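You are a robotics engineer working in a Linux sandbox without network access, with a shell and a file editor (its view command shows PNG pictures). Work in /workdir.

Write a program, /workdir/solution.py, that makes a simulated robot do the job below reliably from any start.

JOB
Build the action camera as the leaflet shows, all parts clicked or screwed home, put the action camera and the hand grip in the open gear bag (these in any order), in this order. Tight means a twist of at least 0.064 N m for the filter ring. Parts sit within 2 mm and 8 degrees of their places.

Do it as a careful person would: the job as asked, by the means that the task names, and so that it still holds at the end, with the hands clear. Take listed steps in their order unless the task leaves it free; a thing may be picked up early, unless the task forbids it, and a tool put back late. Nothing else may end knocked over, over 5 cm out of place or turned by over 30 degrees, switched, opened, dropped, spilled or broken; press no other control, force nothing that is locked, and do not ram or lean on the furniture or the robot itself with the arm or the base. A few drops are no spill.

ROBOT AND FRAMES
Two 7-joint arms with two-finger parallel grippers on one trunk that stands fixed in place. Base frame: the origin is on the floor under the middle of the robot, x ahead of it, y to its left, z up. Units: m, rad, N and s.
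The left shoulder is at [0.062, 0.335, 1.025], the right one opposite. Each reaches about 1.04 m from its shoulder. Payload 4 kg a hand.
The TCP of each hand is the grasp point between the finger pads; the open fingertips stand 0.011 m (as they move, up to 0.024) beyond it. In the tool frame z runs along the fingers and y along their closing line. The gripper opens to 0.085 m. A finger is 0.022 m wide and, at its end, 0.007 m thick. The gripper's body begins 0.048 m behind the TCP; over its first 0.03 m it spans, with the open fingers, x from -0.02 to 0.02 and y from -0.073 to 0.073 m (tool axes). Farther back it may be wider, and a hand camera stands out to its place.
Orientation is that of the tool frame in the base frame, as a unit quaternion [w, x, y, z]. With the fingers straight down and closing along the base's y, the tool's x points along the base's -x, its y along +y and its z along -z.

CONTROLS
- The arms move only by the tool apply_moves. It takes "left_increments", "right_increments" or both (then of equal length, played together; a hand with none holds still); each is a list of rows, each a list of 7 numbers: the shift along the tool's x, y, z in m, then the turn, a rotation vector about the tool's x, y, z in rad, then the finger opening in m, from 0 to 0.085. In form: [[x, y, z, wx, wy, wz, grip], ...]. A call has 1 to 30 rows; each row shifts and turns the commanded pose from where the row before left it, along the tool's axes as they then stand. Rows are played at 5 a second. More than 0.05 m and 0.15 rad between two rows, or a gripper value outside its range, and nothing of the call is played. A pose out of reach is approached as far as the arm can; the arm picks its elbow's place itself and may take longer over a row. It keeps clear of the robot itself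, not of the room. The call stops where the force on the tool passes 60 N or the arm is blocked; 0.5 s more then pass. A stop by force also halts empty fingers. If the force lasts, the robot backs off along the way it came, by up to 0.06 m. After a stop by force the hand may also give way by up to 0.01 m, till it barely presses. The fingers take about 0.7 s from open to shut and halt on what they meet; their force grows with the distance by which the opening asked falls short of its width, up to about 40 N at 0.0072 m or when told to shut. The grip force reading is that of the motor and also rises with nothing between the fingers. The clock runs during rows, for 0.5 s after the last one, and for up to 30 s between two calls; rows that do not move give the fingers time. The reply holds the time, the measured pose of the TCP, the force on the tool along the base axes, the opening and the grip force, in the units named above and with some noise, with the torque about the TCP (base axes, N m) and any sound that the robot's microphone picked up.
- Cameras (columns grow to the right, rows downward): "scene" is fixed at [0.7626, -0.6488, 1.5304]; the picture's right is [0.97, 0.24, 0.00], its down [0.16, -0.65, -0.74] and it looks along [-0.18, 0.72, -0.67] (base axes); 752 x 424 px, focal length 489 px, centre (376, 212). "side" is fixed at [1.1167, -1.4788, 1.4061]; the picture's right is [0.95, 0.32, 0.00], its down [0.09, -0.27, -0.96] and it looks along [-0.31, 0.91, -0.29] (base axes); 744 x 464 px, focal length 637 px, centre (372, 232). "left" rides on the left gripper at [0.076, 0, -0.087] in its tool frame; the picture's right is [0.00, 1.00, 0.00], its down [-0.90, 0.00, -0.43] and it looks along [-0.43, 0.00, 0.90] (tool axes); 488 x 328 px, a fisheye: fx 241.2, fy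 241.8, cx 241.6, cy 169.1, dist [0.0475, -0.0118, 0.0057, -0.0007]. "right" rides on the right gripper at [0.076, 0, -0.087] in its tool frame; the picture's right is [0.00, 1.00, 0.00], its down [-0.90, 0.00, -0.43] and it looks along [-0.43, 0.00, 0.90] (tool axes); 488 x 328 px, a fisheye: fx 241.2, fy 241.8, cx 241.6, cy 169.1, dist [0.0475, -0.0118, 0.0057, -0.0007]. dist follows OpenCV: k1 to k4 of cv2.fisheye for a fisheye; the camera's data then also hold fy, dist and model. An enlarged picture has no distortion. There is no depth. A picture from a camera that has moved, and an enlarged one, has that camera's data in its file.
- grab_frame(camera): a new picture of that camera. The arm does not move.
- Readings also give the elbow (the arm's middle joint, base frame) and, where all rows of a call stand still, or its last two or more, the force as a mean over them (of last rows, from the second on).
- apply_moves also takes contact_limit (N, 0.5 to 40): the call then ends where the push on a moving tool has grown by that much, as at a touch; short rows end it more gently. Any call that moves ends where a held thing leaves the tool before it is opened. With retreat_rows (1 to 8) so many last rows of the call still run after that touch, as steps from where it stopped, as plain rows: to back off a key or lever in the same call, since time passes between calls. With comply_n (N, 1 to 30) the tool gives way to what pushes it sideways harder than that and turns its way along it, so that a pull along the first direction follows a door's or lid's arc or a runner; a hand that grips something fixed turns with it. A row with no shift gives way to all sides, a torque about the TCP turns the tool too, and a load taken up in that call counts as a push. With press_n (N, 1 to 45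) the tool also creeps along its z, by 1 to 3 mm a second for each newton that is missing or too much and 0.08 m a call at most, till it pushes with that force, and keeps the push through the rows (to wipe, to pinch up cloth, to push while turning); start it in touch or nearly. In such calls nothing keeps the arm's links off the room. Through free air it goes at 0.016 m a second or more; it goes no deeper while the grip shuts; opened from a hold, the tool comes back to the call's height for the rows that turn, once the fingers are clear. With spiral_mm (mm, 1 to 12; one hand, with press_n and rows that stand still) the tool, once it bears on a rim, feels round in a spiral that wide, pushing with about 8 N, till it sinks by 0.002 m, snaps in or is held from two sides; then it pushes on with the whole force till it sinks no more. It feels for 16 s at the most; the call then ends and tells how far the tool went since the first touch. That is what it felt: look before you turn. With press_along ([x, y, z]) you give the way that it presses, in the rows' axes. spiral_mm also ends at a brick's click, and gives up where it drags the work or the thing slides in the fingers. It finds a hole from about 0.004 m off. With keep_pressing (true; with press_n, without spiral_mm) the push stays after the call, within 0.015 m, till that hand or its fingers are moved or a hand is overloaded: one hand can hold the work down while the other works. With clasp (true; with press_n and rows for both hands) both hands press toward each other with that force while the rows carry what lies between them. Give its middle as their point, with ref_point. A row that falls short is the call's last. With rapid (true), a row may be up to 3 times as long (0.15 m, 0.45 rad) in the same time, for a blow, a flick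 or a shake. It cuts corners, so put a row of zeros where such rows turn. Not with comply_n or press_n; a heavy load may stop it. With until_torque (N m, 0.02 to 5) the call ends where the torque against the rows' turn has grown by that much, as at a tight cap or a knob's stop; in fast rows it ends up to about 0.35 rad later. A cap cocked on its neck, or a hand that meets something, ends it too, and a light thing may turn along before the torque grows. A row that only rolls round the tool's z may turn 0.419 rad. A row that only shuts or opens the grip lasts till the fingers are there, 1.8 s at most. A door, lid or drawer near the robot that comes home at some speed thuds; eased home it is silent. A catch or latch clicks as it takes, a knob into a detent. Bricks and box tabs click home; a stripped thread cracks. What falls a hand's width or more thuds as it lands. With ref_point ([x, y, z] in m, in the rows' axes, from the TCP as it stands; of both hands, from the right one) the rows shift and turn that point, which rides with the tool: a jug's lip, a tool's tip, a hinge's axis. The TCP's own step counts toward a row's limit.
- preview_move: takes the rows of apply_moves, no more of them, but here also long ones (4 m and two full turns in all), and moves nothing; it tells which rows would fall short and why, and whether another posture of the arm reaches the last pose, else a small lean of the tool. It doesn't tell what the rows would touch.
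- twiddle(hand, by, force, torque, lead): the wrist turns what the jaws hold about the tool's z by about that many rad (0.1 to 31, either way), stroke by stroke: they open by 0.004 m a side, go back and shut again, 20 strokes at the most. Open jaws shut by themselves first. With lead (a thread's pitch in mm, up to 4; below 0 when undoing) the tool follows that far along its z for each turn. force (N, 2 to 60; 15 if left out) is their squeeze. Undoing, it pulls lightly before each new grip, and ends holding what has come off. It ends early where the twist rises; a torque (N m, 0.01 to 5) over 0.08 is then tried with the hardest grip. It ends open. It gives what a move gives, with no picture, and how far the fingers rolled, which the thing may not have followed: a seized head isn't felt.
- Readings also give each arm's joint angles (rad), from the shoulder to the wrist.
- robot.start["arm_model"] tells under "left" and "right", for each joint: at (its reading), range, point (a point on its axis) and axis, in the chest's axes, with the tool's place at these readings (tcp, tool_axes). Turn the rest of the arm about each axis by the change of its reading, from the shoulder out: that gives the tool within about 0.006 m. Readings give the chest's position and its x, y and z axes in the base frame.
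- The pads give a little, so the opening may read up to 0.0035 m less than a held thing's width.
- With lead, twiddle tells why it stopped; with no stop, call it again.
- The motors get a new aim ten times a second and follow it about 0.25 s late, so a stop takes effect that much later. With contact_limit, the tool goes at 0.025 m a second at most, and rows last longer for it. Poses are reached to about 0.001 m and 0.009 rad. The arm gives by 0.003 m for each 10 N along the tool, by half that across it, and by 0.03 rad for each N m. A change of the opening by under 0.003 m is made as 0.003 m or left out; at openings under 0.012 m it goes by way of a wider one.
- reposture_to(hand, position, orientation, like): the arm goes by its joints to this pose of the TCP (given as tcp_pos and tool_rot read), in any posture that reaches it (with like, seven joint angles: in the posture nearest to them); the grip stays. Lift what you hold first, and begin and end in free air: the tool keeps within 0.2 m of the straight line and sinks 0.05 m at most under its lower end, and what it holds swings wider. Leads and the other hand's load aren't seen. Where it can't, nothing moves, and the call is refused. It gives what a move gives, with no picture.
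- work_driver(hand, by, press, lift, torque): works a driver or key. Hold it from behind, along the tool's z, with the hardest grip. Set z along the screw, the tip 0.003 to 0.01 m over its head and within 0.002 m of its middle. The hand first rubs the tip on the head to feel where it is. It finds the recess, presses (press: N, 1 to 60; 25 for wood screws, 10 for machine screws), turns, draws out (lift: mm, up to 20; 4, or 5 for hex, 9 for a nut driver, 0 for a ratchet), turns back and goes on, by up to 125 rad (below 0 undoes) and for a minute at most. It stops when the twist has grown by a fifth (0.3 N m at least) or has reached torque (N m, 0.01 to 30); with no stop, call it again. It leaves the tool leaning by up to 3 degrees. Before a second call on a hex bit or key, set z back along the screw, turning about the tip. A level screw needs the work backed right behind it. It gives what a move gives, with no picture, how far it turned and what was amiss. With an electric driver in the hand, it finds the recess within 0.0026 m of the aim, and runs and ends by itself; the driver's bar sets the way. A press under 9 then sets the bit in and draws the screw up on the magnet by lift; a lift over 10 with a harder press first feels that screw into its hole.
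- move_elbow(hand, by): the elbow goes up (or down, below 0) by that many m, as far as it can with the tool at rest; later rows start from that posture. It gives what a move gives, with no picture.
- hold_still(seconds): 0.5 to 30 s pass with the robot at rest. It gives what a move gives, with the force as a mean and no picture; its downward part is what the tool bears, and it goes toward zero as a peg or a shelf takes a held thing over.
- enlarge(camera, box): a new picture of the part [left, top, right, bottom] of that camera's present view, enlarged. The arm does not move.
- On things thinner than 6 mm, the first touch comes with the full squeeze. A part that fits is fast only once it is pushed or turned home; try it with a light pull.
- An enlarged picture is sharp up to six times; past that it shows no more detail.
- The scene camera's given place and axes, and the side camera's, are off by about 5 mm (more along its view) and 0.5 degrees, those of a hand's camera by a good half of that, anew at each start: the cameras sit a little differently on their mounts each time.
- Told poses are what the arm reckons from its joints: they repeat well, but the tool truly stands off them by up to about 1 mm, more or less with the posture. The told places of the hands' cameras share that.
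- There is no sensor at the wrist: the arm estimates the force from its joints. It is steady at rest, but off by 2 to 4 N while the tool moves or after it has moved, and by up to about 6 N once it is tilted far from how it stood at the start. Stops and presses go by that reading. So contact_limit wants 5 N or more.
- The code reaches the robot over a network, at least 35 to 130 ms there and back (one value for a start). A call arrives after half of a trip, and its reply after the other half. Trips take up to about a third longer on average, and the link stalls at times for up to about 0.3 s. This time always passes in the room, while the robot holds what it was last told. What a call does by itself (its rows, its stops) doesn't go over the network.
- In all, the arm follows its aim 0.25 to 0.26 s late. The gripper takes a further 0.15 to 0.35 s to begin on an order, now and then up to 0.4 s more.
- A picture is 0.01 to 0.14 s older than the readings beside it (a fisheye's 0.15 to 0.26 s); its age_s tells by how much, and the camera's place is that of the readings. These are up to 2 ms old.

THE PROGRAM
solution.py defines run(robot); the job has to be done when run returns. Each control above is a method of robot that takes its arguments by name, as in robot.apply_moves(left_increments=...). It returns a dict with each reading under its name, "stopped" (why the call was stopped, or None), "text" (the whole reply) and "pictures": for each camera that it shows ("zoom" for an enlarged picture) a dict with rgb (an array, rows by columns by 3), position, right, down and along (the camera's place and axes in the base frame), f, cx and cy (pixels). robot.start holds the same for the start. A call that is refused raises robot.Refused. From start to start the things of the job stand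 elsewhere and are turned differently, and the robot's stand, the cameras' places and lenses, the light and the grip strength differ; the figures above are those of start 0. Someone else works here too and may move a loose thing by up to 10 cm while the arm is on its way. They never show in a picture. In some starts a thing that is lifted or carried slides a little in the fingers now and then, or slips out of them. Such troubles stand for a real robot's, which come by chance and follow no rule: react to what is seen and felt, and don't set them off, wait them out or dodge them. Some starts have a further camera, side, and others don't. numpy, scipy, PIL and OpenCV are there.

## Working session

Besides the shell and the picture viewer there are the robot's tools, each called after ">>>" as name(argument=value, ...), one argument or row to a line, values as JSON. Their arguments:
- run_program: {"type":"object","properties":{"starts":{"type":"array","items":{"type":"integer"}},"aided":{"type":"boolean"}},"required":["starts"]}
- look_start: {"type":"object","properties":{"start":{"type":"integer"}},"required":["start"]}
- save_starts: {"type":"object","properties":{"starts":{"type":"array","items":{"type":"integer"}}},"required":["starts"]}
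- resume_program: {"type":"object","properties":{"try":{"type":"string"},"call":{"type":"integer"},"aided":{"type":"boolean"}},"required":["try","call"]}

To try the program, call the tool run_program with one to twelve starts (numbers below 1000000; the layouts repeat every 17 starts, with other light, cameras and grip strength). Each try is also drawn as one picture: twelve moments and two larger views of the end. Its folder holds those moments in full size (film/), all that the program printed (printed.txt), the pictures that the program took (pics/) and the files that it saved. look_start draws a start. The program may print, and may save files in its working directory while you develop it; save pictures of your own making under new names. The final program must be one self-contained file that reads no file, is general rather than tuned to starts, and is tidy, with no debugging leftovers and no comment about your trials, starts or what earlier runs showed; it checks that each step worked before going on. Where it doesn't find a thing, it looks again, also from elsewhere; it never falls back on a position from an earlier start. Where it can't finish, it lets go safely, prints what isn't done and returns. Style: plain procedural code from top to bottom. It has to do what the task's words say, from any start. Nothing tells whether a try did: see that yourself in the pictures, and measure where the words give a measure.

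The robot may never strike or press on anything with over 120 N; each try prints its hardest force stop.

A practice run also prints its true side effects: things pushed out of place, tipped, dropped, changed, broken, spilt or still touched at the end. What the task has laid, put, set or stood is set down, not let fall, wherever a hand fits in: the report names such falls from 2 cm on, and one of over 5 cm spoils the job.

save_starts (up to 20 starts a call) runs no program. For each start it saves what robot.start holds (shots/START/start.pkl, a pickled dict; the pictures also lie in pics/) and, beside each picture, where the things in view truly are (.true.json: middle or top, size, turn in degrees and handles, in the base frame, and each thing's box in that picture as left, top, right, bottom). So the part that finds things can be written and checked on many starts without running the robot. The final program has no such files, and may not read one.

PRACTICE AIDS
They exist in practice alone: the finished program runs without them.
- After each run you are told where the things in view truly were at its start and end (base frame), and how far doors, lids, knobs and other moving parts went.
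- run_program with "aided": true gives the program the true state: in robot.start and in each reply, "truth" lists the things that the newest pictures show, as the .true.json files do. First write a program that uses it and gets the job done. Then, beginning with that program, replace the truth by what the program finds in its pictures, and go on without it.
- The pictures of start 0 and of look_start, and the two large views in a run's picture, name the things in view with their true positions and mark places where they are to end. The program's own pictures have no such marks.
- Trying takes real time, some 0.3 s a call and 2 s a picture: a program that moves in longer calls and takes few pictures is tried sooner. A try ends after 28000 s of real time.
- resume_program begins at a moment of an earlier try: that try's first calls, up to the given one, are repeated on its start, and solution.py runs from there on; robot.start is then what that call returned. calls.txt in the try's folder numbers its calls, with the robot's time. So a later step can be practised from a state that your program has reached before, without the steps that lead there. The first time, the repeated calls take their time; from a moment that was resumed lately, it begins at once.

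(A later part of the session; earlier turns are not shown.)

```bash
cd /workdir; cat src/g_move.py src/h_look.py
```

```text
# ---------------------------------------------------------------- moving
# One hand works at a time, the other waits aside.

class Mishap(Exception):
    """A step didn't work out; it calls for a new look and another try."""


def ask(method, **arguments):
    reply = getattr(state["robot"], method)(**arguments)
    if "left_tcp_pos" in reply:
        state["reading"] = reply
    if any(line.startswith("heard") and "snap" in line for line in reply["text"].splitlines()):
        state["snapped"] = True
    return reply


def reading(name):
    return state["reading"][f"{state['hand']}_{name}"]


def tcp():
    return shift(reading("tcp_pos")) @ turn(Rotation.from_quat(np.roll(reading("tool_rot"), -1)).as_rotvec())


def aim():
    """Where the tool is told to be; it stands off that by a little, as the joints stick and slip."""
    return state["aim"][state["hand"]]


def raised(pose, height):
    return shift(0, 0, height) @ pose


def play(poses, **options):
    """One call that leads the tool through the poses; returns why it was stopped, or None."""
    steps = [inverse(a) @ b for a, b in zip([aim(), *poses], poses)]
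    rows = [[*step[:3, 3].tolist(), *rotvec_of(step).tolist(), float(state["opening"])] for step in steps]
    stopped = ask("apply_moves", **{state["hand"] + "_increments": rows}, **options)["stopped"]
    # The reading is trusted where it is far from the reckoning, and the more the longer the move was.
    error = inverse(poses[-1]) @ tcp()
    error = np.r_[error[:3, 3], rotvec_of(error)]
    trust = np.repeat([min(0.2 + 2.5 * sum(np.linalg.norm(step[:3, 3]) for step in steps), 1), 0.2], 3)
    state["aim"][state["hand"]] = poses[-1] @ motion(np.where(abs(error) > np.repeat([1.5 * MM, 0.015], 3), 1, trust) * error)
    return stopped


def follow(poses, **options):
    """Leads the tool through the poses; tells whether a touch ended the move. Where it is blocked, it backs off."""
    path = [aim(), *poses]
    for first in range(0, len(poses), 30):
        stopped = play(poses[first:first + 30], **options)
        check_hold()
        if stopped and "as much as was asked" in stopped:
            return True
        if stopped and "left the tool" in stopped:
            play([aim()] * 4)
            check_hold()
            raise Mishap(f"the {state['held']} has shifted in the fingers")
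        if stopped:
            reached = np.argmin([np.linalg.norm(pose[:3] - tcp()[:3]) for pose in path])
            play(between(state["hand"], aim(), path[max(reached - 2, 0)], 0.02))
            raise Mishap(stopped)
    return False


def held_pose():
    return tcp() @ state["grip"]


def lowered_load():
    """The pose in which the held thing would bear on what is straight below it."""
    return raised(held_pose(), -headroom(held_pose(), points_of(state["shapes"][state["held"]]), relief()))


def check_hold():
    name = state["held"]
    if name and reading("gripper_width") < max(state["width"] - 5 * MM, state["width"] / 2):
        state["at"][name], state["held"] = lowered_load(), None
        raise Mishap(f"the {name} slipped out of the fingers")


def straight(goal, step=0.03, **options):
    return follow(between(state["hand"], aim(), goal, step), **options)


def set_fingers(opening):
    state["opening"] = opening
    follow([aim()])


def settle(goal, tolerance=0.8 * MM):
    """Goes to the goal, and to it again from close by till the joints don't stick beside it."""
    straight(goal)
    for _ in range(5):
        error = (inverse(goal) @ tcp())[:3, 3]
        if np.linalg.norm(error[:2]) < tolerance and abs(error[2]) < MM:
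            return
        follow([raised(goal, 1.5 * MM) @ shift(MM, MM, 0), goal])


def grown(heights, margin):
    size = 2 * int(round(margin / CELL)) + 1
    return cv2.dilate(heights, cv2.getStructuringElement(cv2.MORPH_ELLIPSE, (size, size)))


@cache
def hand_points(*openings):
    return np.vstack([points_of(PALM), *[points_of(fingers_shape(opening)) for opening in openings]])


def headroom(pose, points, heights):
    """How far the lowest of the points stays above the map; below zero where they would strike it."""
    points = carry(pose, points)
    return (points[:, 2] - heights[cells_of(points)]).min()


def within_reach(tool):
    """The pose, leaned as far as it takes for the arm to reach it with its wrist bent."""
    for _ in range(40):
        stretch, bearing, bend, _ = posture(state["hand"], tool)
        if stretch < 0.726 and bend > 0.3:
            break
        lean = (0.02 if bend > 0.3 else -0.02) * np.array([np.sin(bearing), -np.cos(bearing), 0])
        tool = shift(tool[:3, 3]) @ turn(lean) @ shift(-tool[:3, 3]) @ tool
    return tool


def parking():
    side = 1 if state["hand"] == "left" else -1
    return shift(0.33, 0.4 * side, 1.1) @ fingers_down(np.pi + 0.24 * side)


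def unwind():
    """Lifts an arm whose wrist has flipped over, and brings it back into its usual posture."""
    swivel, bend, roll = reading("joint angles")[4:]
    if abs(swivel) < 2.2 and bend > 0 and abs(roll) < 2.95:
        return
    play(between(state["hand"], aim(), raised(aim(), 1.05 - aim()[2, 3])))
    quaternion = np.roll(Rotation.from_matrix(parking()[:3, :3]).as_quat(), 1)
    ask("reposture_to", hand=state["hand"], position=parking()[:3, 3].tolist(), orientation=quaternion.tolist(),
        like=[-0.24, 0.0, 0.0, 1.6, 0.0, 1.5, 0.0])
    state["aim"][state["hand"]] = tcp()


def low_route(line, points, heights):
    """The line, bent and lowered such that a load that slips out falls only a little, beside things and not off the table."""
    margins, points = room(~table_top()), thinned(points, 1500)
    share, across = np.linspace(0, np.pi, len(line)), np.cross(UP, (line[-1] - line[0])[:3, 3])
    routes = []
    for bow, wave in square(0.6, 0.15):
        route = np.array(line)
        route[:, :3, 3] += np.outer(bow * np.sin(share) + wave / 2 * np.sin(2 * share), across)
        route[1:, 2, 3] -= [headroom(pose, points, heights) for pose in route[1:]]
        places = (route @ state["grip"])[:, :3, 3]
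        risk = 1 + 50 * (places[:, 2] - TABLE) + 6 * (heights[cells_of(places)] > TABLE + 0.02)
        risk += 40 * (0.12 - margins[cells_of(places)]).clip(0)
        risk += [200 * max(posture(state["hand"], pose)[0] - 0.72, 0) for pose in route]
        routes.append((risk[1:] @ np.linalg.norm(np.diff(route[:, :3, 3], axis=0), axis=1), route))
    return min(routes, key=lambda route: route[0])[1]


def travel(goal, opening=None):
    """Goes to the goal, and on the way rises just enough to pass over what stands there."""
    unwind()
    hand, start = state["hand"], aim()
    opening = state["opening"] if opening is None else opening
    points, heights = hand_points(round(reading("gripper_width"), 3)), grown(relief(), 0.016)
    line = [start, *map(within_reach, between(hand, start, goal, 0.02))]
    if state["held"]:
        points = np.vstack([points, carry(state["grip"], points_of(state["shapes"][state["held"]]))])
        line = low_route(line, points, heights)
    else:
        points = np.vstack([points, hand_points(opening)])
    levels = np.array([pose[2, 3] + max(0.012 - headroom(pose, points, heights), 0) for pose in line])
    path = [start]
    for i, pose in enumerate(line):
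        path += between(hand, path[-1], within_reach(raised(pose, levels[max(i - 2, 0):i + 3].max() - pose[2, 3])))
    state["opening"] = opening
    follow([*path[1:], path[-1], *between(hand, path[-1], goal, 0.02), goal])
    if np.linalg.norm((tcp() - goal)[:3, 3]) > 4 * MM:
        straight(goal)
    if np.linalg.norm((tcp() - goal)[:3, 3]) > 8 * MM or np.linalg.norm(rotvec_of(inverse(goal) @ tcp())) > 0.06:
        raise Mishap("the arm fell short")


def use(hand):
    if hand != state["hand"]:
        travel(parking(), OPEN)
        state["hand"] = hand


def backward():
    """The level direction from the board toward the wall."""
    board = state["at"]["board"]
    return board[:3, 1] * np.sign(board[:3, 1] @ board[:3, 3])


def strain(hand, tool):
    """How awkward a pose is for an arm; infinite where it is out of reach or near the shelf behind the board."""
    stretch, _, bend, roll = posture(hand, tool)
    lean = np.arccos(np.clip(-tool[2, 2], -1, 1))
    if not (0.3 < stretch < 0.725 and 0.35 < bend < 1.95 and abs(roll) < 2.4 and lean < 1.05):
        return np.inf
    wrist = tool[:3, 3] - WRIST * tool[:3, 2] - state["at"]["board"][:3, 3]
    if wrist[2] > 0.56 and wrist @ backward() > 0.1:
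        return np.inf
    return 15 * max(stretch - 0.63, 0) + 2 * max(0.55 - bend, 0) + 0.05 * roll**2 + lean**2


def push():
    """The force with which the tool presses along its fingers."""
    return -tcp()[:3, 2] @ reading("ft_force")


def ease_off(idle):
    """Backs off till the tool presses no more than it did in free air."""
    for _ in range(6):
        if push() < idle + 2.5:
            return
        follow([aim() @ shift(0, 0, -0.3 * MM * (push() - idle))] * 2)


# ---------------------------------------------------------------- looking

# The share of its edges that a thing shows at least where it has been found.
FOUND = 0.45


def told_camera(shot):
    pose = shift(shot["position"])
    pose[:3, :3] = Rotation.from_matrix(np.transpose([shot["right"], shot["down"], shot["along"]])).as_matrix()
    return pose


def photograph(target, radius):
    """An enlarged picture by the working hand of what lies within radius of the target."""
    hand = state["hand"]
    lens = state["robot"].start["pictures"][hand]
    ray = carry(inverse(tcp() @ MOUNT), target)
    angle = np.arccos(unit(ray)[2])
    middle = (lens["cx"], lens["cy"]) + lens["f"] * (angle + lens["dist"][0] * angle**3) * unit(ray[:2])
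    half = int(np.clip(lens["f"] * radius / np.linalg.norm(ray), 41, 160))
    middle = np.clip(middle, half, np.subtract(lens["rgb"].shape[1::-1], half)).astype(int)
    shot = ask("enlarge", camera=hand, box=np.r_[middle - half, middle + half].tolist())["pictures"]["zoom"]
    image = cv2.GaussianBlur(shot["rgb"].astype(np.float32), (0, 0), 0.7) / state["tint"].get(hand, np.float32(1))
    tool = shift(-state["offset"][hand]) @ told_camera(shot) @ inverse(MOUNT)
    blinds = moved(tool, fingers_shape(round(reading("gripper_width"), 4)))["solids"]
    return masked({"hand": hand, "tool": tool, "f": shot["f"], "centre": np.array([shot["cx"], shot["cy"]]) - 0.5,
                   "image": image, "blinds": blinds, "free": np.ones(image.shape[:2], bool)}, blinds, 1.5 * MM)


def past_load(picture):
    """The picture without what the hand holds."""
    if not state["held"]:
        return picture
    solids = moved(picture["tool"] @ state["grip"], state["shapes"][state["held"]])["solids"]
    return masked(dict(picture, blinds=picture["blinds"] + solids), solids, 1.5 * MM)


def viewpoint(hand, target, distance, lean, roll=0.0, slant=0.24):
    """The tool pose from which the camera sees the target at this distance, slanted from the fingers' line."""
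    x, y, _ = target - SHOULDER[hand]
    eye = MOUNT[:3, 3] + distance * np.array([-np.sin(slant), 0, np.cos(slant)])
    return shift(target) @ turn(0, 0, np.arctan2(y, x)) @ turn(0, -lean, 0) @ fingers_down(np.pi + roll) @ shift(-eye)


def solids_but(*names):
    return [solid for name in state["at"] if name not in names for solid in placed(name)["solids"]]


def look_at(name, distance, radius, slant=0.24, across=None):
    """A picture of a thing from a pose with a clear view of it; with across, from that direction or its opposite."""
    shape = placed(name)
    target, points = middle_of(shape), thinned(shape["edges"], 60)[:, :3]
    others, heights = solids_but(name, "board"), grown(relief(), 0.016)
    options = []
    for hand in [state["hand"]] if state["held"] else HANDS:
        for lean in np.arange(0, 0.8, 0.15):
            for roll in np.arange(-2.1, 2.2, 0.7):
                tool = viewpoint(hand, target, distance, lean, roll, slant)
                tool = raised(tool, max(0.02 - headroom(tool, hand_points(OPEN), heights), 0))
                eye = carry(tool, MOUNT[:3, 3])
                cost = strain(hand, tool) + 0.5 * (hand != state["hand"]) + 10 * hidden(points, eye, others).mean()
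                options.append((cost - (0 if across is None else 8 * abs(across @ unit(eye - target))), hand, tool))
    _, hand, tool = min(options, key=lambda option: option[0])
    use(hand)
    travel(tool)
    return past_load(photograph(target, radius))


def tint_of(images):
    """The colour in which a camera shows the board's mat, which is the coolest of what is bright and wide."""
    colours = np.vstack([image.reshape(-1, 3)[::7] for image in images]) + 8
    colours = colours[(colours[:, 1] > np.percentile(colours[:, 1], 55)) & (colours.max(1) < 255)]
    coolness = colours[:, 2] / colours[:, 0]
    low, high = np.percentile(coolness, (70, 90))
    tint = colours[(coolness > low) & (coolness < high)].mean(0) - 8
    return np.float32(tint / tint[1])


def overview():
    """Pictures that together show the whole work place."""
    pictures = []
    for hand in sorted(HANDS, key=lambda hand: hand != state["hand"]):
        use(hand)
        near, far = (0.13, 0.22) if hand == "left" else (-0.13, -0.13)
        for target, distance, lean in (((0.42, near, 0.76), 0.4, 0.24), ((0.68, far, 0.76), 0.43, 0.55)):
            travel(viewpoint(hand, np.array(target), distance, lean), OPEN)
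            pictures.append(photograph(np.array(target), 0.54 * distance))
        if hand not in state["tint"]:
            state["tint"][hand] = tint_of([picture["image"] for picture in pictures[-2:]])
            for picture in pictures[-2:]:
                picture["image"] /= state["tint"][hand]
    return pictures


def same_way_up(name, pose, known):
    """Where the way up of a part was found by feel, it is kept, since the part looks the same from both ends."""
    return overturned(name, pose) if name in state["felt"] and pose[:3, 2] @ known[:3, 2] < -0.7 else pose


def draw_map(pictures, names):
    """Puts the furniture and these loose things on the map; what isn't clearly seen stays where it was last known."""
    for name in FURNITURE:
        board = [] if name == "board" else placed("board")["solids"]
        pose, score = find_furniture(name, [masked(picture, board, 2 * MM) for picture in pictures])
        if score > 0.12:
            state["at"][name] = pose
        elif name not in state["at"]:
            raise Mishap(f"the {name} isn't to be seen")
        if name != "board":
            pictures = [masked(picture, placed(name)["solids"], 2 * MM) for picture in pictures]
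    for name in names:
        pose, score = find_part(name, pictures)
        if score > (0.25 if name in state["at"] else 0.12):
            state["at"][name] = same_way_up(name, pose, state["at"].get(name, pose))
        if score > 0.25:
            pictures = [masked(picture, placed(name)["solids"], MM) for picture in pictures]


def calibrate():
    """Finds how the working hand's camera truly sits, from the finger pads at several openings."""
    hand, sights = state["hand"], []
    spots = carry(state["at"]["board"], np.c_[square(0.2, 0.05) * (1, 0), np.full(81, 9 * MM)])
    spot = min(spots, key=lambda spot: abs(np.linalg.norm(spot - SHOULDER[hand]) - 0.6))
    travel(within_reach(viewpoint(hand, spot, 0.29, 0, slant=0.6)))
    for opening in (0.012, 0.035, 0.06, OPEN):
        set_fingers(opening)
        ask("hold_still", seconds=0.8)
        picture = photograph(tcp()[:3, 3], max(opening / 2 + 0.022, 0.03))
        sights.append((pads_shape(reading("gripper_width")),
                       colourless(dict(picture, tool=np.eye(4), blinds=[], free=np.ones_like(picture["free"])))))
    pads, picture = sights[1]
    starts = np.array([shift(MOUNT[:3, :3] @ (x, y, z)) for x, y in square(7.5 * MM, 1.5 * MM) for z in (-5 * MM, 0, 5 * MM)])
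    mount = inverse(search(pads, starts, [picture], MM, np.array([2, 2, 4, 10, 10, 10]) * MM)[0]) @ MOUNT
    prior = np.diag(1 / np.repeat([0.004, 0.006], 3) ** 2)
    for blur in (3, 2, 2, 1.5, 1.5, 1, 1, 1, 1):
        state["mount"][hand], lever, off = mount, -adjoint(mount), inverse(MOUNT) @ mount
        normals, pulls, _ = zip(*[edge_terms(pads, np.eye(4), picture, blur) for pads, picture in sights])
        mount = mount @ motion(np.linalg.solve(lever.T @ sum(normals) @ lever + prior,
                                               lever.T @ sum(pulls) - prior @ np.r_[off[:3, 3], rotvec_of(off)]))


def survey():
    """Maps all that lies about."""
    pictures = overview()
    for hand in sorted(set(HANDS) - set(state["calibrated"]), key=lambda hand: hand != state["hand"]):
        if not state["calibrated"]:
            draw_map(pictures, ["hand grip"])
        use(hand)
        calibrate()
        state["calibrated"].append(hand)
    draw_map(pictures, [name for name in LOOSE if name not in (*state["fitted"], *state["packed"])])


def radius_of(name):
    return np.ptp(state["shapes"][name]["edges"][:, :3], axis=0).max() / 2


def sighting(name, picture, reach=4 * MM, sure=None):
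    """The pose of a thing whose place is known to within reach, or as sure as given, and the share of its edges that show."""
    shape, pose = state["shapes"][name], state["at"][name]
    level = abs(pose[2, :3]).max() > 0.999
    up, tilt = (pose[2, :3].round(), 0.003) if level else (pose[2, :3], 0.05)
    spin = 0.001 if name in ROUND and up[2] == 1 else 0.1
    doubt = np.array([sure, sure, sure, tilt, tilt, sure / 0.05] if sure else [2 * MM, 2 * MM, MM, tilt, tilt, spin])
    if not sure:
        drop = pose[2, 3] - ground()[cells_of(pose[:3, 3])]
        drop = drop if level and up[2] == 1 and abs(drop) < 3 * MM else 0
        starts = np.array([shift(x, y, -drop) @ pose for x, y in square(reach, 2 * MM)])
        pose = search(shape, starts, [picture], 1.5 * MM, doubt * (1, 1, 1, 1, 1, 2), 6)[0]
    pose = nudged(pose[None], np.r_[0, 0, 0, swing(pose[:3, :3] @ up, UP)][None], middle_of(shape))[0]
    return refine(shape, pose, picture, doubt, solids_but(name, "board"))


def measure(name, picture, reach=4 * MM, sure=None):
    """Corrects the place of a thing; tells whether it shows there."""
    pose, share = sighting(name, picture, reach, sure)
    if share >= FOUND:
        state["at"][name] = pose
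    return share >= FOUND


def measure_grip(picture):
    """Corrects where the held thing sits in the fingers; tells whether it shows there."""
    shape, known = state["shapes"][state["held"]], state["grip"]
    picture = colourless(dict(picture, tool=np.eye(4), blinds=fingers_shape(round(reading("gripper_width"), 4))["solids"]))
    # A card that is held by its faces shows only its edge, which doesn't tell how it has swung.
    swing_limit, pivot = 0.45 * (state["width"] > 0.01), shift(0, 0, fingertip(state["width"]) - 5 * MM)
    pitches = np.arange(-swing_limit, swing_limit + 0.01, 0.05)
    steps = np.array([(x, 0, z, 0, pitch, 0) for x, z in square(9 * MM, 3 * MM) for pitch in pitches[::3]])
    starts = nudged(np.tile(known, (len(steps), 1, 1)), steps, middle_of(shape))
    slid = search(shape, starts, [picture], 2 * MM, np.array([4 * MM, 0.5 * MM, 4 * MM, 0, swing_limit / 2, 0]), 6)[0]
    fits = []
    for guess in (known, slid, *[pivot @ turn(0, pitch, 0) @ inverse(pivot) @ known for pitch in pitches]):
        pose, share = refine(shape, guess, picture, np.array([1.5 * MM, 0.3 * MM, 0.7 * MM, 0.004, 0.02, 0.004]))
        fits.append((np.trace(edge_terms(shape, pose, picture, 1)[0][:3, :3]), share, pose))
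    # That it has slid or swung is believed only where this explains clearly more of the picture.
    better = [fit for fit in fits if fit[0] > 1.25 * fits[0][0] and fit[1] > fits[0][1] + 0.1]
    _, share, pose = max(better, key=lambda fit: fit[0], default=fits[0])
    if share >= 0.3:
        state["grip"] = pose
    return share >= 0.3


def resting_pose(name, picture):
    """How a thing lies flat near its mapped place, and the share of its edges that show."""
    shape, floor = state["shapes"][name], ground()
    places = middle_of(placed(name))[:2] + square(9 * MM, 3 * MM)
    starts = np.vstack([spread(name, rest, places, floor, 0.2) for rest in rests(name)])
    pose = search(shape, starts, [picture], 2 * MM, FLAT * 0.3, 8)[0]
    return refine(shape, pose, picture, np.array([2 * MM, 2 * MM, 0.5 * MM, 0.003, 0.003, 0.1]), solids_but(name, "board"))


def tumbled_pose(name, pictures):
    """How a thing lies near its mapped place, be it askew, on top of something or sunk into it."""
    shape, tolerance = state["shapes"][name], max(radius_of(name) / 4.5, 2.5 * MM)
    centred = shift(-middle_of(shape))
    spins = [turn(0, 0, yaw) @ turn(rotvec_of(rest)) for rest in rests(name) for yaw in np.arange(0, 6.2, 0.3)]
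    spins += [turn(spin) for spin in Rotation.random(150 if name in ROUND else 600, 0).as_rotvec()]
    places = middle_of(placed(name))[:2] + square(0.015, 1.3 * tolerance)
    starts, heights, floor = [], relief(name), ground()[cells_of(places)]
    for spin in spins:
        points = carry(spin @ centred, thinned(shape["edges"], 80)[:, :3])
        low, high = floor - points[:, 2].min(), (heights[cells_of(places[:, None] + points[:, :2])] - points[:, 2]).max(1)
        spots = np.vstack([np.c_[places, high], np.c_[places, low + 2 * MM][high > low + 5 * MM]])
        starts.append(np.tile(spin @ centred, (len(spots), 1, 1)))
        starts[-1][:, :3, 3] += spots
    return search(shape, with_mapped(name, np.vstack(starts)), pictures, tolerance, np.repeat([0.012, 0.6], 3), 24)[0]


def in_its_colours(name, pose, picture):
    paint, view = thinned(state["shapes"][name]["paint"], 200), inverse(camera_of(picture)) @ pose
    paint = paint[((inverse(view)[:3, 3] - paint[:, :3]) * paint[:, 3:6]).sum(1) > 0]
    agreement, within, _ = look_up(picture, colour_maps(picture), lambda x, y: paint[:, 6].astype(int), view[None], paint[:, :3])
    return (agreement * within).sum() > 0.1 * within.sum()


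def locate(name):
    """Finds from close by how a thing lies; where it isn't in its place, looks for it round about."""
    if name not in state["at"]:
        raise Mishap(f"the {name} isn't to be seen")
    for _ in range(2):
        known, radius = state["at"][name], radius_of(name) + 0.022
        pictures = [look_at(name, 0.21, radius)]
        pose, share = resting_pose(name, pictures[0])
        if share < 0.7 or min(pose[2, 2], known[2, 2]) < 0.99 or not in_its_colours(name, pose, pictures[0]):
            # How a thing leans, and which end of a lying one is its top, shows only from the sides.
            across = unit(np.cross(UP, pose[:3, 2] + 0.1 * pose[:3, 0]))
            pictures += [look_at(name, 0.19, radius, 0.55, way) for way in (across, np.cross(UP, across))]
            state["at"][name] = tumbled_pose(name, pictures)
            poses, shares = zip(*[sighting(name, picture, 2 * MM) for picture in pictures])
            pose, share = poses[np.argmax(shares)], np.mean(shares)
        if share >= FOUND and any(in_its_colours(name, pose, picture) for picture in pictures):
            state["at"][name] = same_way_up(name, pose, known)
            return
        state["at"][name] = known
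        picture = masked(look_at(name, 0.32, 0.17), solids_but(name, "board", "body"), MM)
        state["at"][name] = same_way_up(name, find_part(name, [picture])[0], known)
    del state["at"][name]
    raise Mishap(f"the {name} isn't where it was seen")
```

```bash
cd /workdir; cat src/i_plan.py src/j_handle.py
```

```text
# ---------------------------------------------------------------- planning a move
# A goal is a cost and a pose for the thing; a grasp is the tool's pose in the thing's frame.

# A thing's widths, first the one by which it is fitted; the height of the spot gripped, and how far the fingertips pass it.
GRIPS = {"body": ((47.9, 73.8), 7, 4), "memory card": ((2.0,), 17, 4), "battery": ((40.4, 15), 16, 3),
         "lens module": ((40.8, 36), 16, 3), "front cover": ((47.9, 73.8), 8, 4), "filter ring": ((28.8,), 5, 1.5),
         "lens cap": ((35.4,), 5, 2), "shutter cap": ((13.7,), 5, 2.5), "hand grip": ((33.6,), 88, 8)}
PITCHES = (0, 0.15, 0.3, 0.45, 0.6, 0.8, 1.0, np.pi / 2, 2.15, 2.35, 2.55)


def grasps(name, square_on):
    """The cost, width and pose of each grasp; with square_on, only those with which a part can be fitted."""
    widths, height, depth = GRIPS[name]
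    if name == "body" and "front cover" in state["fitted"]:
        height = 26
    count = 12 if name in ROUND else 2 if square_on else 2 * len(widths)
    for k in range(count):
        second = k % len(widths) if count == 4 else 0
        yaw = 2 * np.pi * k / count + (np.pi / 2 if name == "memory card" else 0)
        for pitch in {sign * pitch for pitch in PITCHES[:1 if square_on else None] for sign in (1, -1)}:
            # A slanted finger reaches lower with its corner.
            width, past = widths[second] * MM, (depth - 3 * abs(np.sin(2 * pitch))) * MM
            cost = 0.6 * min(abs(pitch), 0.5) + 0.3 * second
            grasp = shift(0, 0, height * MM) @ turn(0, 0, yaw) @ turn(0, pitch, 0) @ fingers_down(0) @ shift(0, 0, past - fingertip(width))
            yield cost, width, grasp
            if name == "body" and abs(pitch) in (0.8, 1.0):
                yield cost + 0.3, width, raised(grasp, 3.5 * MM)
            if name == "memory card" and 0 < abs(pitch) <= 1.0:
                yield cost + 3, width, overturned(name, np.eye(4)) @ grasp
            if name == "battery" and abs(pitch) > 0.9:
                yield cost + 2, width, grasp @ shift(0, 0, -6 * MM)
            if name == "shutter cap" and abs(pitch) == 0.8:
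                yield cost - 0.1, width, raised(grasp, -2 * MM)
            if name in ROUND and abs(pitch) > 2:
                yield cost + 0.5, width, raised(grasp, -3 * MM)
            if name == "hand grip" and abs(pitch) == np.pi / 2:
                yield from ((cost + 1, width, raised(grasp, drop)) for drop in (-0.038, -0.074))
    if name == "memory card" and not square_on:
        yield from card_pinches()


def card_pinches():
    """The grasps of a card that lies on its face: by two edges, with the pads' lower corners, as yet 3 mm too high."""
    for k, width in enumerate((32 * MM, 24 * MM) * 2):
        for side, (cost, pitch), yaw in product((0, np.pi), ((1, 0.8), (2, 0.6), (4, 1.0)), (0, np.pi)):
            corner = shift(0, 0, 12 * MM) @ turn(0, 0, side) @ turn(k * np.pi / 2, 0, 0) @ shift(6.8 * MM, 0, 7 * MM)
            yield cost, width, corner @ turn(0, pitch, 0) @ shift(6.1 * MM, 0, fingertip(width) - 4.9 * MM) @ fingers_down(yaw)


def opening_for(width):
    return round(min(width + 11 * MM, OPEN), 4)


def maps_without(*names):
    heights = relief(*names)
    return [grown(heights, margin * MM) for margin in (10, 6, 2)]


def effort(hand, tool, width, maps):
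    """The cost of having the hand there: for its strain, and for each margin that it doesn't keep."""
    cost = max(strain(hand, tool), strain(hand, raised(tool, 0.04)))
    if cost == np.inf:
        return cost
    points = hand_points(width, opening_for(width))
    for heights, penalty in zip(maps, (0.4, 0.8, np.inf)):
        if headroom(tool, points, heights) > MM:
            break
        cost += penalty
    return cost


def choose(name, goals, square_on=False, without=None):
    """The best hand, width, grasp and goal for moving a thing, or None."""
    maps = maps_without(name, without)
    picks = [(cost + 0.2 * (hand != state["hand"]) + effort(hand, state["at"][name] @ grasp, width, maps), hand, width, grasp)
             for hand in HANDS for cost, width, grasp in grasps(name, square_on)]
    least, best = np.inf, None
    for pick_cost, hand, width, grasp in sorted(picks, key=lambda pick: pick[0]):
        for goal_cost, goal in sorted(goals, key=lambda goal: goal[0]):
            if pick_cost + goal_cost >= least:
                break
            cost = pick_cost + goal_cost + effort(hand, goal @ grasp, width, maps)
            if cost < least:
                least, best = cost, (hand, width, grasp, goal)
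    return best


def spot_costs(name, without=None):
    """Cell by cell, how bad a place it is for setting the thing down."""
    heights, floor = relief(name, without), ground()
    radius = 1.2 * radius_of(name) if name != "hand grip" else 0.018
    level = room(~table_top() | (cv2.morphologyEx(floor, cv2.MORPH_GRADIENT, np.ones((3, 3))) > MM)) - radius
    clear = room((heights > floor + MM) | (floor > TABLE + 0.02)) - radius
    from_tall = room(heights > TABLE + 0.07)
    reach = sum((np.linalg.norm(GRID - SHOULDER[hand][:2], axis=2) - 0.6).clip(0) for hand in HANDS)
    cost = 40 * (0.025 - level).clip(0) + 40 * (0.035 - clear).clip(0) + 30 * (0.11 - from_tall).clip(0) + 8 * reach
    cost += 20 * (0.09 - clear).clip(0) if name == "hand grip" else 0.7 * (floor < TABLE + MM)
    return np.where((level > 5 * MM) & (clear > 8 * MM), cost, np.inf)


def upright_spots(name):
    """Goals for standing a thing on a free and level spot."""
    floor, here = ground(), held_pose() if state["held"] else state["at"][name]
    costs, goals = spot_costs(name) + 2 * np.linalg.norm(GRID - here[:2, 3], axis=2), []
    while len(goals) < 8 * 12 and costs.min() < np.inf:
        cell = np.unravel_index(costs.argmin(), costs.shape)
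        for yaw in np.arange(12) * np.pi / 6:
            goal = shift(*GRID[cell], floor[cell]) @ turn(0, 0, yaw)
            # The cover fits one way round only, and the wrist can't always make the half turn.
            askew = 1 - goal[:3, 0] @ state["at"].get("body", goal)[:3, 0] if name == "front cover" else 0
            goals.append((costs[cell] + askew, goal))
        costs[np.linalg.norm(GRID - GRID[cell], axis=2) < 0.04] = np.inf
    return goals


def free_spots(name, without=None):
    """Goals for setting a thing aside: upright if it can be, else lying such that it can be stood up next.
    The card seldom stands by itself, and goes back into its holder."""
    spots, maps, points = upright_spots(name), maps_without(name, without), points_of(state["shapes"][name])
    if name == "memory card":
        goals = [(0, goal) for goal in twins(name, raised(state["at"]["holder"], 3 * MM))]
    else:
        goals = spots + [(cost + 5, raised(goal, 4 * MM)) for cost, goal in spots]
    if (held_pose() if state["held"] else state["at"][name])[2, 2] > 0.9:
        return goals
    righting = [(cost, hand, width, grasp) for hand in HANDS for cost, width, grasp in grasps(name, False)
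                if -0.85 < grasp[2, 2] < -0.5 and any(effort(hand, goal @ grasp, width, maps) < np.inf for _, goal in goals)]
    for (spot_cost, spot), rest in product(spots, rests(name)[1:]):
        if headroom(spot @ rest, points, maps[0]) > -2 * MM:
            costs = [cost + effort(hand, spot @ rest @ grasp, width, maps) for cost, hand, width, grasp in righting]
            goals += [(spot_cost + 10 + min([*costs, 20]), goal) for goal in twins(name, spot @ rest)]
    return goals + [(cost + 25, goal) for cost, goal in spots if name == "memory card"]


def neighbours(name, spared):
    """The loose things that may be moved out of this one's way, the nearest first."""
    others = set(LOOSE) & set(state["at"]) - {name, "memory card", *spared, *state["packed"]}
    return sorted(others, key=lambda other: distance_between(name, other))


def distance_between(name, other):
    return cKDTree(points_of(placed(other))).query(points_of(placed(name)))[0].min()


# ---------------------------------------------------------------- picking up and setting down

def way_out(tool):
    """The direction in which the open fingers leave a thing: as near to upward as their faces allow."""
    return unit(UP - tool[2, 1] * tool[:3, 1])


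def backed_off(tool, distance):
    return shift(distance * way_out(tool)) @ tool


def inspect(name):
    return measure(name, photograph(middle_of(placed(name)), radius_of(name) + 0.014))


def pick(name, hand, width, grasp):
    """Takes the thing up; returns False, with nothing touched, if the last look doesn't show it."""
    use(hand)
    travel(backed_off(state["at"][name] @ grasp, 0.035), opening_for(width))
    if not inspect(name):
        return False
    tool = state["at"][name] @ grasp
    straight(backed_off(tool, 0.028))
    if straight(backed_off(tool, 3 * MM), 5 * MM, contact_limit=8):
        raise Mishap(f"the fingers met something on the way to the {name}")
    settle(tool)
    if name == "memory card" and width > 0.02:
        set_fingers(width + 6 * MM)
        straight(raised(tool, -8 * MM), MM, contact_limit=5)
    set_fingers(0)
    if abs(reading("gripper_width") - width) > min(3.5 * MM, width / 2):
        raise Mishap(f"the fingers missed the {name}")
    x, _, z = (inverse(tcp()) @ tool)[:3, 3]
    state.update(held=name, width=width, grip=shift(x, 0, z) @ inverse(grasp))
    pose = state["at"].pop(name)
    if name == "memory card" and "holder" not in state["at"]:
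        state["at"]["holder"], state["shapes"][name] = pose, SHAPES[name]
    straight(raised(aim(), 0.016), 5 * MM)
    return True


def release():
    state["at"][state["held"]], state["held"] = held_pose(), None
    set_fingers(opening_for(state["width"]))
    straight(backed_off(aim(), 0.035), 0.01)


def look_at_load():
    name = state["held"]
    return photograph(carry(held_pose(), middle_of(state["shapes"][name])), radius_of(name) + 0.014)


def put_back(seat):
    """Lowers the card into its holder, feeling for the slot along the line in which the card may have slid."""
    straight(aim() @ shift(-0.015, 0, -0.015))
    picture = photograph((held_pose()[:3, 3] + middle_of(placed("holder"))) / 2, 0.046)
    measure_grip(picture)
    measure("holder", past_load(picture))
    for sidestep in (0, 0, 1.2, -1.2, 2.4, -2.4, 3.6, -3.6, 4.8, -4.8):
        straight(raised(aim(), 7 * MM))
        measure_grip(look_at_load())
        tool = state["at"]["holder"] @ seat @ inverse(state["grip"])
        tool = shift(sidestep * MM * unit(np.cross(UP, tool[:3, 1]))) @ tool
        settle(raised(tool, 10 * MM), 0.5 * MM)
        straight(tool, 2 * MM, contact_limit=5)
        if (held_pose() - state["at"]["holder"])[2, 3] < 6 * MM:
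            return


def lower(goal, rise, slack):
    """Lowers the held thing till it bears, which has to be within slack of the goal."""
    measure_grip(look_at_load())
    tool = goal @ inverse(state["grip"])
    settle(within_reach(raised(tool, rise - 4 * MM)))
    idle = push()
    for allowed in (4 * MM, slack):
        if not straight(tool, 5 * MM, contact_limit=6):
            straight(raised(tool, -0.025), 2 * MM, contact_limit=6)
        if held_pose()[2, 3] < goal[2, 3] + allowed:
            return ease_off(idle)
        straight(raised(aim(), 5 * MM))
    raise Mishap(f"the {state['held']} met something on its way down")


def set_down(goal, rise=0.016, slack=9 * MM):
    name = state["held"]
    travel(within_reach(raised(goal, rise) @ inverse(state["grip"])))
    if name == "memory card" and np.linalg.norm((goal - state["at"]["holder"])[:3, 3]) < 5 * MM:
        put_back(inverse(state["at"]["holder"]) @ goal)
    else:
        lower(goal, rise, slack)
    release()
    if not inspect(name):
        locate(name)


def tip_out(name):
    """Tips the body and jerks it back, so that the part falls out that lies too deep in it to be gripped."""
    tips = [turn(angle * axis) for angle in (1.6, 1.8) for axis in np.vstack([np.eye(3)[:2], -np.eye(3)[:2]])]
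    tips = [raised(tip, height - carry(tip, points_of(SHAPES["body"]))[:, 2].min()) for tip in tips for height in (0.008, 0.02)]
    del state["at"][name]
    goals = [(cost + 40 * tip[2, 3] + 10 * tip[2, 2], spot @ tip) for cost, spot in upright_spots("body") for tip in tips]
    choice = choose("body", goals)
    if choice and pick("body", *choice[:3]):
        tool, mouth = choice[3] @ inverse(state["grip"]), carry(choice[3], 0.025 * UP)
        travel(tool)
        follow([shift(-0.03 * choice[3][:3, 2]) @ tool] * 3)
        state["at"][name] = shift(*mouth[:2], ground()[cells_of(mouth)])


def put_aside(name, spared=()):
    """Moves a thing to a free spot, after whatever is in the way of that."""
    for _ in range(3):
        locate(name)
        goals = free_spots(name)
        choice = choose(name, goals)
        if not choice:
            if name == "memory card" and (abs(carry(inverse(state["at"]["body"]), middle_of(placed(name)))) < (0.034, 0.021, 1)).all():
                tip_out(name)
                raise Mishap(f"the {name} had fallen into the body")
            others = neighbours(name, spared)
            hindering = [other for other in others[:4] if choose(name, free_spots(name, other), without=other)]
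            hindering += [other for other in others if distance_between(name, other) < 0.04]
            if not hindering:
                break
            put_aside(hindering[0], (name, *spared))
        elif pick(name, *choice[:3]):
            return set_down(choice[3])
    raise Mishap(f"the {name} can't be got at")


def fetch(name, goals_for, square_on=False):
    """Picks a thing up so that it can go to one of its goals, and returns that goal.
    Where there is no such way, the thing or what hinders it is first set down elsewhere."""
    for _ in range(5):
        locate(name)
        goals = goals_for(name)
        choice = choose(name, goals, square_on)
        if not choice:
            others = neighbours(name, ()) if state["at"][name][2, 2] > 0.7 else []
            hindering = (other for other in others if choose(name, goals, square_on, other))
            put_aside(next(hindering, name if "holder" in state["at"] else "body"), (name,))
        elif pick(name, *choice[:3]):
            return choice[3]
    raise Mishap(f"the {name} can't be got at")
```

```bash
cd /workdir; cat src/k_build.py src/l_job.py
```

```text
# ---------------------------------------------------------------- building

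# The leaflet's order. For each part, in mm from the body's foot: its place along the body, its height when home,
# the height from which on it has to be in line, and that below which it has found its way in.
SEATS = {"memory card": (SLOT_X, 4, 13.5, 8), "battery": (BATTERY_X, 4, 14, 8), "lens module": (LENS_X, 4, 14, 12.5),
         "front cover": (0, 14, 28.5, 20), "filter ring": (LENS_X, 31.2, 40.5, 37), "lens cap": (LENS_X, 35, 41.5, 39),
         "shutter cap": (POST_X, 32, 36.5, 35.5)}
# For the parts that snap in, in mm: the height of the face that is pressed, and the opening of the fingers on it.
SNAPS = {"lens module": (24, 26), "front cover": (17, 30), "lens cap": (10, 0), "shutter cap": (9, 0)}
# Where to aim, along the tool's x and y in mm, as long as a part bears on a rim.
SIDESTEPS = ((0, 0), (0, 0), (0, 0.4), (0, -0.4), (0.5, 0), (-0.5, 0), (0, 0), (0.4, 0.6), (-0.4, -0.6), (-0.4, 0.6), (0.4, -0.6))


def seats(name):
    x, z = SEATS[name][:2]
    return [(0, seat) for seat in twins(name, state["at"]["body"] @ shift(x * MM, 0, z * MM))]


def place_body(part):
    """Sees to it that the body stands level, with room about it for taking the part, where both arms work well."""
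    for slack in (2.5 if state["fitted"] else 0.8, 2.5, np.inf):
        body, costs = state["at"]["body"], -grown(-spot_costs("body", part), 8 * MM)
        if body[2, 2] > 0.999 and costs[cells_of(body[:3, 3])] <= costs.min() + slack:
            return
        put_aside("body")


def height_in_body():
    return (inverse(state["at"]["body"]) @ held_pose())[2, 3] / MM


def tool_for(seat, height, x=0, y=0):
    """The tool pose that holds the part over its seat at this height, and aside along the tool's x and y, all in mm."""
    return state["at"]["body"] @ raised(seat, height * MM - seat[2, 3]) @ inverse(state["grip"]) @ shift(x * MM, y * MM, 0)


def press(*forces):
    """Presses along the fingers with one force after the other, till something snaps."""
    for force in forces:
        if not state["snapped"]:
            follow([aim()] * 6, press_n=force)


def measure_both(picture, reach=4 * MM, sure=None):
    """Corrects the places of the held part and of the body; tells whether the body shows."""
    if not measure_grip(picture):
        raise Mishap(f"the {state['held']} isn't to be seen in the fingers")
    return (sure and measure("body", past_load(picture), sure=sure)) or measure("body", past_load(picture), reach)


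def hover(name, seat):
    """Brings the held part near its seat, with the body in view, and measures both."""
    for _ in range(3):
        if strain(state["hand"], tool_for(seat, 56)) == np.inf:
            break
        travel(tool_for(seat, 56, -radius_of(name) / MM - 15))
        if measure_both(photograph((held_pose()[:3, 3] + middle_of(placed("body"))) / 2, radius_of(name) / 2 + 0.05), 8 * MM):
            return
        locate("body")
    raise Mishap("the body isn't where it was seen")


def hook_cover(side):
    """Lowers one long wall of the cover beside the parts, draws the body along by it, and so levels the cover over them."""
    wall = shift(0, side * 21.1 * MM, 0)
    steps = ((-0.8, 1.6, 31, 0.12), (-0.8, 1.6, 25.5, 0.12), (-0.8, -1, 25.5, 0.12), (-0.8, -2, 25.5, 0), (0, -1.5, 25.5, 0))
    tools = [state["at"]["body"] @ shift(x * MM, side * y * MM, z * MM) @ wall @ turn(-side * tilt, 0, 0) @ inverse(state["grip"] @ wall)
             for x, y, z, tilt in steps]
    settle(tools[0])
    if follow([pose for a, b in zip(tools, tools[1:]) for pose in between(state["hand"], a, b, 2 * MM, 0.025)], contact_limit=8):
        return False
    state["at"]["body"] = state["at"]["body"] @ shift(0, -side * 1.5 * MM, 0)
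    return True


def insert(name, seat):
    """Lines the held part up with its seat, given in the body's frame, pushes it in and lets it go."""
    _, home, entry, inside_at = SEATS[name]
    hover(name, seat)
    straight(tool_for(seat, 56))
    if straight(tool_for(seat, entry + 4), 5 * MM, contact_limit=8):
        raise Mishap(f"the {name} met something on its way down")
    state["snapped"] = False
    for attempt, sidestep in enumerate(SIDESTEPS[:6 if name in ROUND else None]):
        if not measure_both(photograph((held_pose()[:3, 3] + middle_of(placed("body"))) / 2, 0.046), sure=0.5 * MM):
            raise Mishap("the body isn't where it was seen")
        idle = push()
        if name != "front cover":
            settle(tool_for(seat, entry + 2, *sidestep), (0.35 if name == "memory card" else 0.6) * MM)
        if name != "front cover" or hook_cover((-1) ** attempt):
            straight(tool_for(seat, home - 3, *sidestep), 2 * MM, contact_limit=6)
            press(10)
        if height_in_body() < inside_at:
            if name in SNAPS:
                press(18)
            ease_off(idle)
            return release()
        ease_off(idle)
        straight(raised(aim(), (entry + 4 - height_in_body()) * MM), 5 * MM)
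        settle(tool_for(seat, entry + 4))
    if name in ROUND:
        # It looks much the same from both ends, and must be upside down.
        recover()
        state["at"][name] = overturned(name, state["at"][name])
        state["felt"].append(name)
    raise Mishap(f"the {name} doesn't go in")


def over_seat(name, opening, tips, roll=None):
    """The tool pose with its fingertips so many mm above the fitted part's foot, at the least strain or at this roll."""
    seat = state["at"]["body"] @ state["fitted"][name]
    place = shift(*seat[:2, 3], seat[2, 3] + tips * MM + fingertip(opening))
    if roll is not None:
        x, y, _ = place[:3, 3] - SHOULDER[state["hand"]]
        return place @ fingers_down(np.arctan2(y, x) + np.pi + roll)
    yaws = np.arctan2(seat[1, 0], seat[0, 0]) + np.arange(0, 2 * np.pi, np.pi / 6 if name in ROUND else np.pi)
    return min((place @ fingers_down(yaw) for yaw in yaws), key=lambda tool: strain(state["hand"], tool))


def dress_body(name, gap):
    """Lets the body's shape show the part last put in, so many mm above its home."""
    part = moved(raised(state["fitted"][name], gap * MM), SHAPES[name])
    state["shapes"]["body"] = exposed(joined(state["bare"], part, overlap=0))


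def gap_of(name):
    """How many mm the part last put in stands above its home; where it isn't there, it counts as loose again."""
    picture, seat, bare = photograph(middle_of(placed("body")), 0.052), state["fitted"][name], state["bare"]
    # The body is sought with the part at home, and without all that the part may hide wherever it stands.
    swept = [solid for gap in (0, 7) for solid in moved(raised(seat, gap * MM), SHAPES[name])["solids"]]
    state["shapes"]["body"] = exposed(dict(bare, solids=bare["solids"] + swept))
    sightings = [sighting("body", picture, 8 * MM)]
    dress_body(name, 0)
    body, share = max(*sightings, sighting("body", picture, 8 * MM), key=lambda sighting: sighting[1])
    if share < FOUND:
        raise Mishap("the body isn't where it was seen")
    state["at"]["body"], seat = body, body @ seat
    doubt = np.array([0.4 * MM, 0.4 * MM, 2 * MM, 0.01, 0.01, 0.01])
    # The card has play in its slot.
    leans = np.linspace(-0.1, 0.1, 5) if name == "memory card" else [0]
    fits = [refine(SHAPES[name], raised(seat, gap * MM) @ turn(0, lean, 0), picture, doubt, moved(body, bare)["solids"])
            for gap in np.arange(0, 9, 1.5) for lean in leans]
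    pose, share = max(fits, key=lambda fit: fit[1] - 0.02 * abs(fit[0] - seat)[2, 3] / MM)
    if share < FOUND:
        del state["fitted"][name]
        state["shapes"]["body"], state["at"][name] = bare, seat
        raise Mishap(f"the {name} isn't in its place")
    gap = (pose - seat)[2, 3] / MM
    dress_body(name, max(gap, 0))
    return gap


def snap_home(name):
    """Presses the part down with the fingertips till it has snapped in."""
    face, opening = SNAPS[name][0], SNAPS[name][1] * MM
    for attempt in range(4):
        gap = gap_of(name)
        if gap < (1.2 if state["snapped"] else 0.6 if attempt else -np.inf):
            return
        state["snapped"] = False
        travel(over_seat(name, opening, face + gap + 16), opening)
        straight(over_seat(name, opening, face - 4), 3 * MM, contact_limit=6)
        press(18, 26, 33, 39, 45)
        state["opening"] = opening_for(GRIPS[name][0][0] * MM)
        straight(raised(aim(), 0.04), 0.01)
    raise Mishap(f"the {name} doesn't snap in")


def body_turn(picture, most):
    """How far the body has turned clockwise about the lens, up to most; its place is corrected."""
    before, shape = state["at"]["body"], state["shapes"]["body"]
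    lens = shift(LENS_X * MM, 0, 0)
    starts = np.array([shift(x, y, 0) @ before @ lens @ turn(0, 0, -angle) @ inverse(lens)
                       for angle in np.arange(-0.1, most + 0.1, 0.05) for x, y in square(4 * MM, 2 * MM)])
    state["at"]["body"] = search(shape, starts, [picture], 2 * MM, FLAT * 0.1, 6)[0]
    if not measure("body", picture, 2 * MM):
        raise Mishap("the body isn't where it was seen")
    return -rotvec_of(inverse(before) @ state["at"]["body"])[2]


def twist(name, strokes):
    """Grips the ring anew and turns it stroke by stroke; tells whether it took the body round with it.
    The hand presses meanwhile, so that the body holds still up to well over the twist that is asked for."""
    width, roll = GRIPS[name][0][0] * MM, sum(strokes) / 2
    travel(over_seat(name, width, 35, roll), opening_for(width))
    gap_of(name)
    tool = over_seat(name, width, 5.5, roll)
    straight(raised(tool, 0.02))
    if straight(raised(tool, 3 * MM), 5 * MM, contact_limit=8):
        raise Mishap(f"the fingers met something on the way to the {name}")
    settle(tool)
    idle, state["snapped"] = push(), False
    set_fingers(0)
    if abs(reading("gripper_width") - width) > 3.5 * MM:
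        raise Mishap(f"the fingers missed the {name}")
    press(15)
    for stroke in strokes:
        follow([aim() @ turn(0, 0, angle) for angle in np.linspace(0, stroke, 13)[1:]], press_n=15)
        turned = body_turn(photograph(middle_of(placed("body")), 0.055), stroke) > 0.15
        if turned:
            break
    ease_off(idle)
    set_fingers(opening_for(width))
    straight(raised(aim(), 0.03), 0.01)
    return turned


def screw_home(name):
    """Screws the ring down. A short stroke proves it tight: there the fingertips can't have slid down to rub on the cover."""
    for _ in range(9):
        if twist(name, [1.7] * 3) and twist(name, [0.6]) and gap_of(name) < 1.2:
            return
    raise Mishap(f"the {name} doesn't screw down")


def fit(name):
    """Puts a part in its place, unless it is there already, and makes it fast."""
    locate("body")
    if name in state["fitted"]:
        travel(over_seat(name, OPEN, 50), OPEN)
    else:
        place_body(name)
        goal = fetch(name, seats, square_on=True)
        seat = inverse(state["at"]["body"]) @ goal
        insert(name, seat)
        del state["at"][name]
        state["fitted"][name], state["bare"] = seat, state["shapes"]["body"]
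        dress_body(name, 0)
    if name in SNAPS:
        snap_home(name)
    elif name == "filter ring":
        screw_home(name)
    elif gap_of(name) > 1.8:
        raise Mishap(f"the {name} doesn't sit in its place")
    dress_body(name, 0)


# ---------------------------------------------------------------- packing

def locate_bag():
    picture = look_at("bag", 0.36, 0.17)
    known = state["at"]["bag"]
    starts = spread("bag", np.eye(4), known[:2, 3] + square(0.12, 0.015), np.full(GRID.shape[:2], TABLE), 0.15)
    pose, score = search(SHAPES["bag"], starts, [masked(picture, solids_but("bag", *state["packed"]), 2 * MM)], 0.008, FLAT * 0.3, finest=0.6 * MM)
    if score < 0.05:
        raise Mishap("the bag isn't where it was seen")
    state["at"].update({name: shift((pose - known)[:3, 3]) @ state["at"][name] for name in state["packed"]}, bag=pose)


def bag_spots(name):
    """Goals on the bag's floor: for the camera across its middle, for the hand grip beside that."""
    bag, heights = state["at"]["bag"], grown(relief(name), 6 * MM)
    if name == "body":
        places = [(x, y, z, side * np.pi / 2) for x in (-6, 0, 6) for y in (-6, 0, 6) for z in (0, 6, 12) for side in (1, -1)]
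    else:
        places = [(x, y, z, 0) for x in (-52, -46, 46, 52) for y in (-12, 0, 12) for z in (0, 4, 8)]
    goals = [(0.25 * z + 0.02 * abs(y), bag @ shift(x * MM, y * MM, (z + 1) * MM) @ turn(0, 0, yaw)) for x, y, z, yaw in places]
    return [(cost, goal) for cost, goal in goals if headroom(goal, points_of(state["shapes"][name]), heights) > -2 * MM]


def in_bag(name):
    points = carry(inverse(state["at"]["bag"]), points_of(placed(name)))
    return (abs(points) < (0.083, 0.058, 0.122)).all()


def pack(name):
    locate_bag()
    if name in state["at"] and in_bag(name):
        locate(name)
    if name not in state["at"] or not in_bag(name):
        set_down(fetch(name, bag_spots), 0.14)
        straight(within_reach(raised(aim(), 0.085)))
        straight(shift(-0.17 * backward()) @ aim())
    if not in_bag(name):
        raise Mishap(f"the {name} isn't in the bag")
    state["packed"].append(name)


# ---------------------------------------------------------------- the job

def recover():
    """Frees the hand and lifts it clear."""
    if state["held"]:
        straight(raised(aim(), 0.02))
        if not measure_grip(look_at_load()):
            # It hangs askew, and perhaps lower.
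            state["grip"] = shift(0, 0, 0.018) @ state["grip"]
        hand, maps, options = state["hand"], maps_without(), []
        for cost, goal in free_spots(state["held"]):
            tool = goal @ inverse(state["grip"])
            options.append((min(cost + effort(hand, tool, state["width"], maps), 50 + strain(hand, tool)), goal))
        cost, goal = min(options, key=lambda option: option[0], default=(np.inf, None))
        set_down(goal if cost < np.inf else lowered_load(), slack=np.inf)
    elif tcp()[2, 3] < TABLE + 0.2:
        set_fingers(min(reading("gripper_width") + 0.01, OPEN))
        straight(raised(aim(), 0.04))


def run(robot):
    state.update(robot=robot, reading=robot.start, opening=OPEN, held=None, snapped=False, at={}, tint={},
                 aim={}, offset={}, calibrated=[], felt=[], fitted={}, packed=[], mount={hand: MOUNT for hand in HANDS},
                 shapes=dict(SHAPES, **{"memory card": CARD_IN_HOLDER}))
    for hand in reversed(HANDS):
        state["hand"] = hand
        state["aim"][hand] = tcp()
        state["offset"][hand] = (told_camera(robot.start["pictures"][hand]) @ inverse(MOUNT) - tcp())[:3, 3]
    use("right")
    work(robot, [(fit, name) for name in SEATS] + [(pack, "body"), (pack, "hand grip")])


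def work(robot, steps):
    mishaps, mapped = 0, False
    while steps and mishaps < 10:
        step, name = steps[0]
        try:
            if not mapped:
                recover()
                survey()
            step(name)
            steps, mishaps, mapped = steps[1:], 0, True
        except (Mishap, robot.Refused) as mishap:
            print(f"{name}: {mishap}")
            mishaps, mapped = mishaps + 1, False
    try:
        if steps:
            recover()
        travel(parking(), OPEN)
    except (Mishap, robot.Refused) as mishap:
        print(mishap)
    print("not done: " + ", ".join(f"{step.__name__} the {name}" for step, name in steps) if steps else "done")
```

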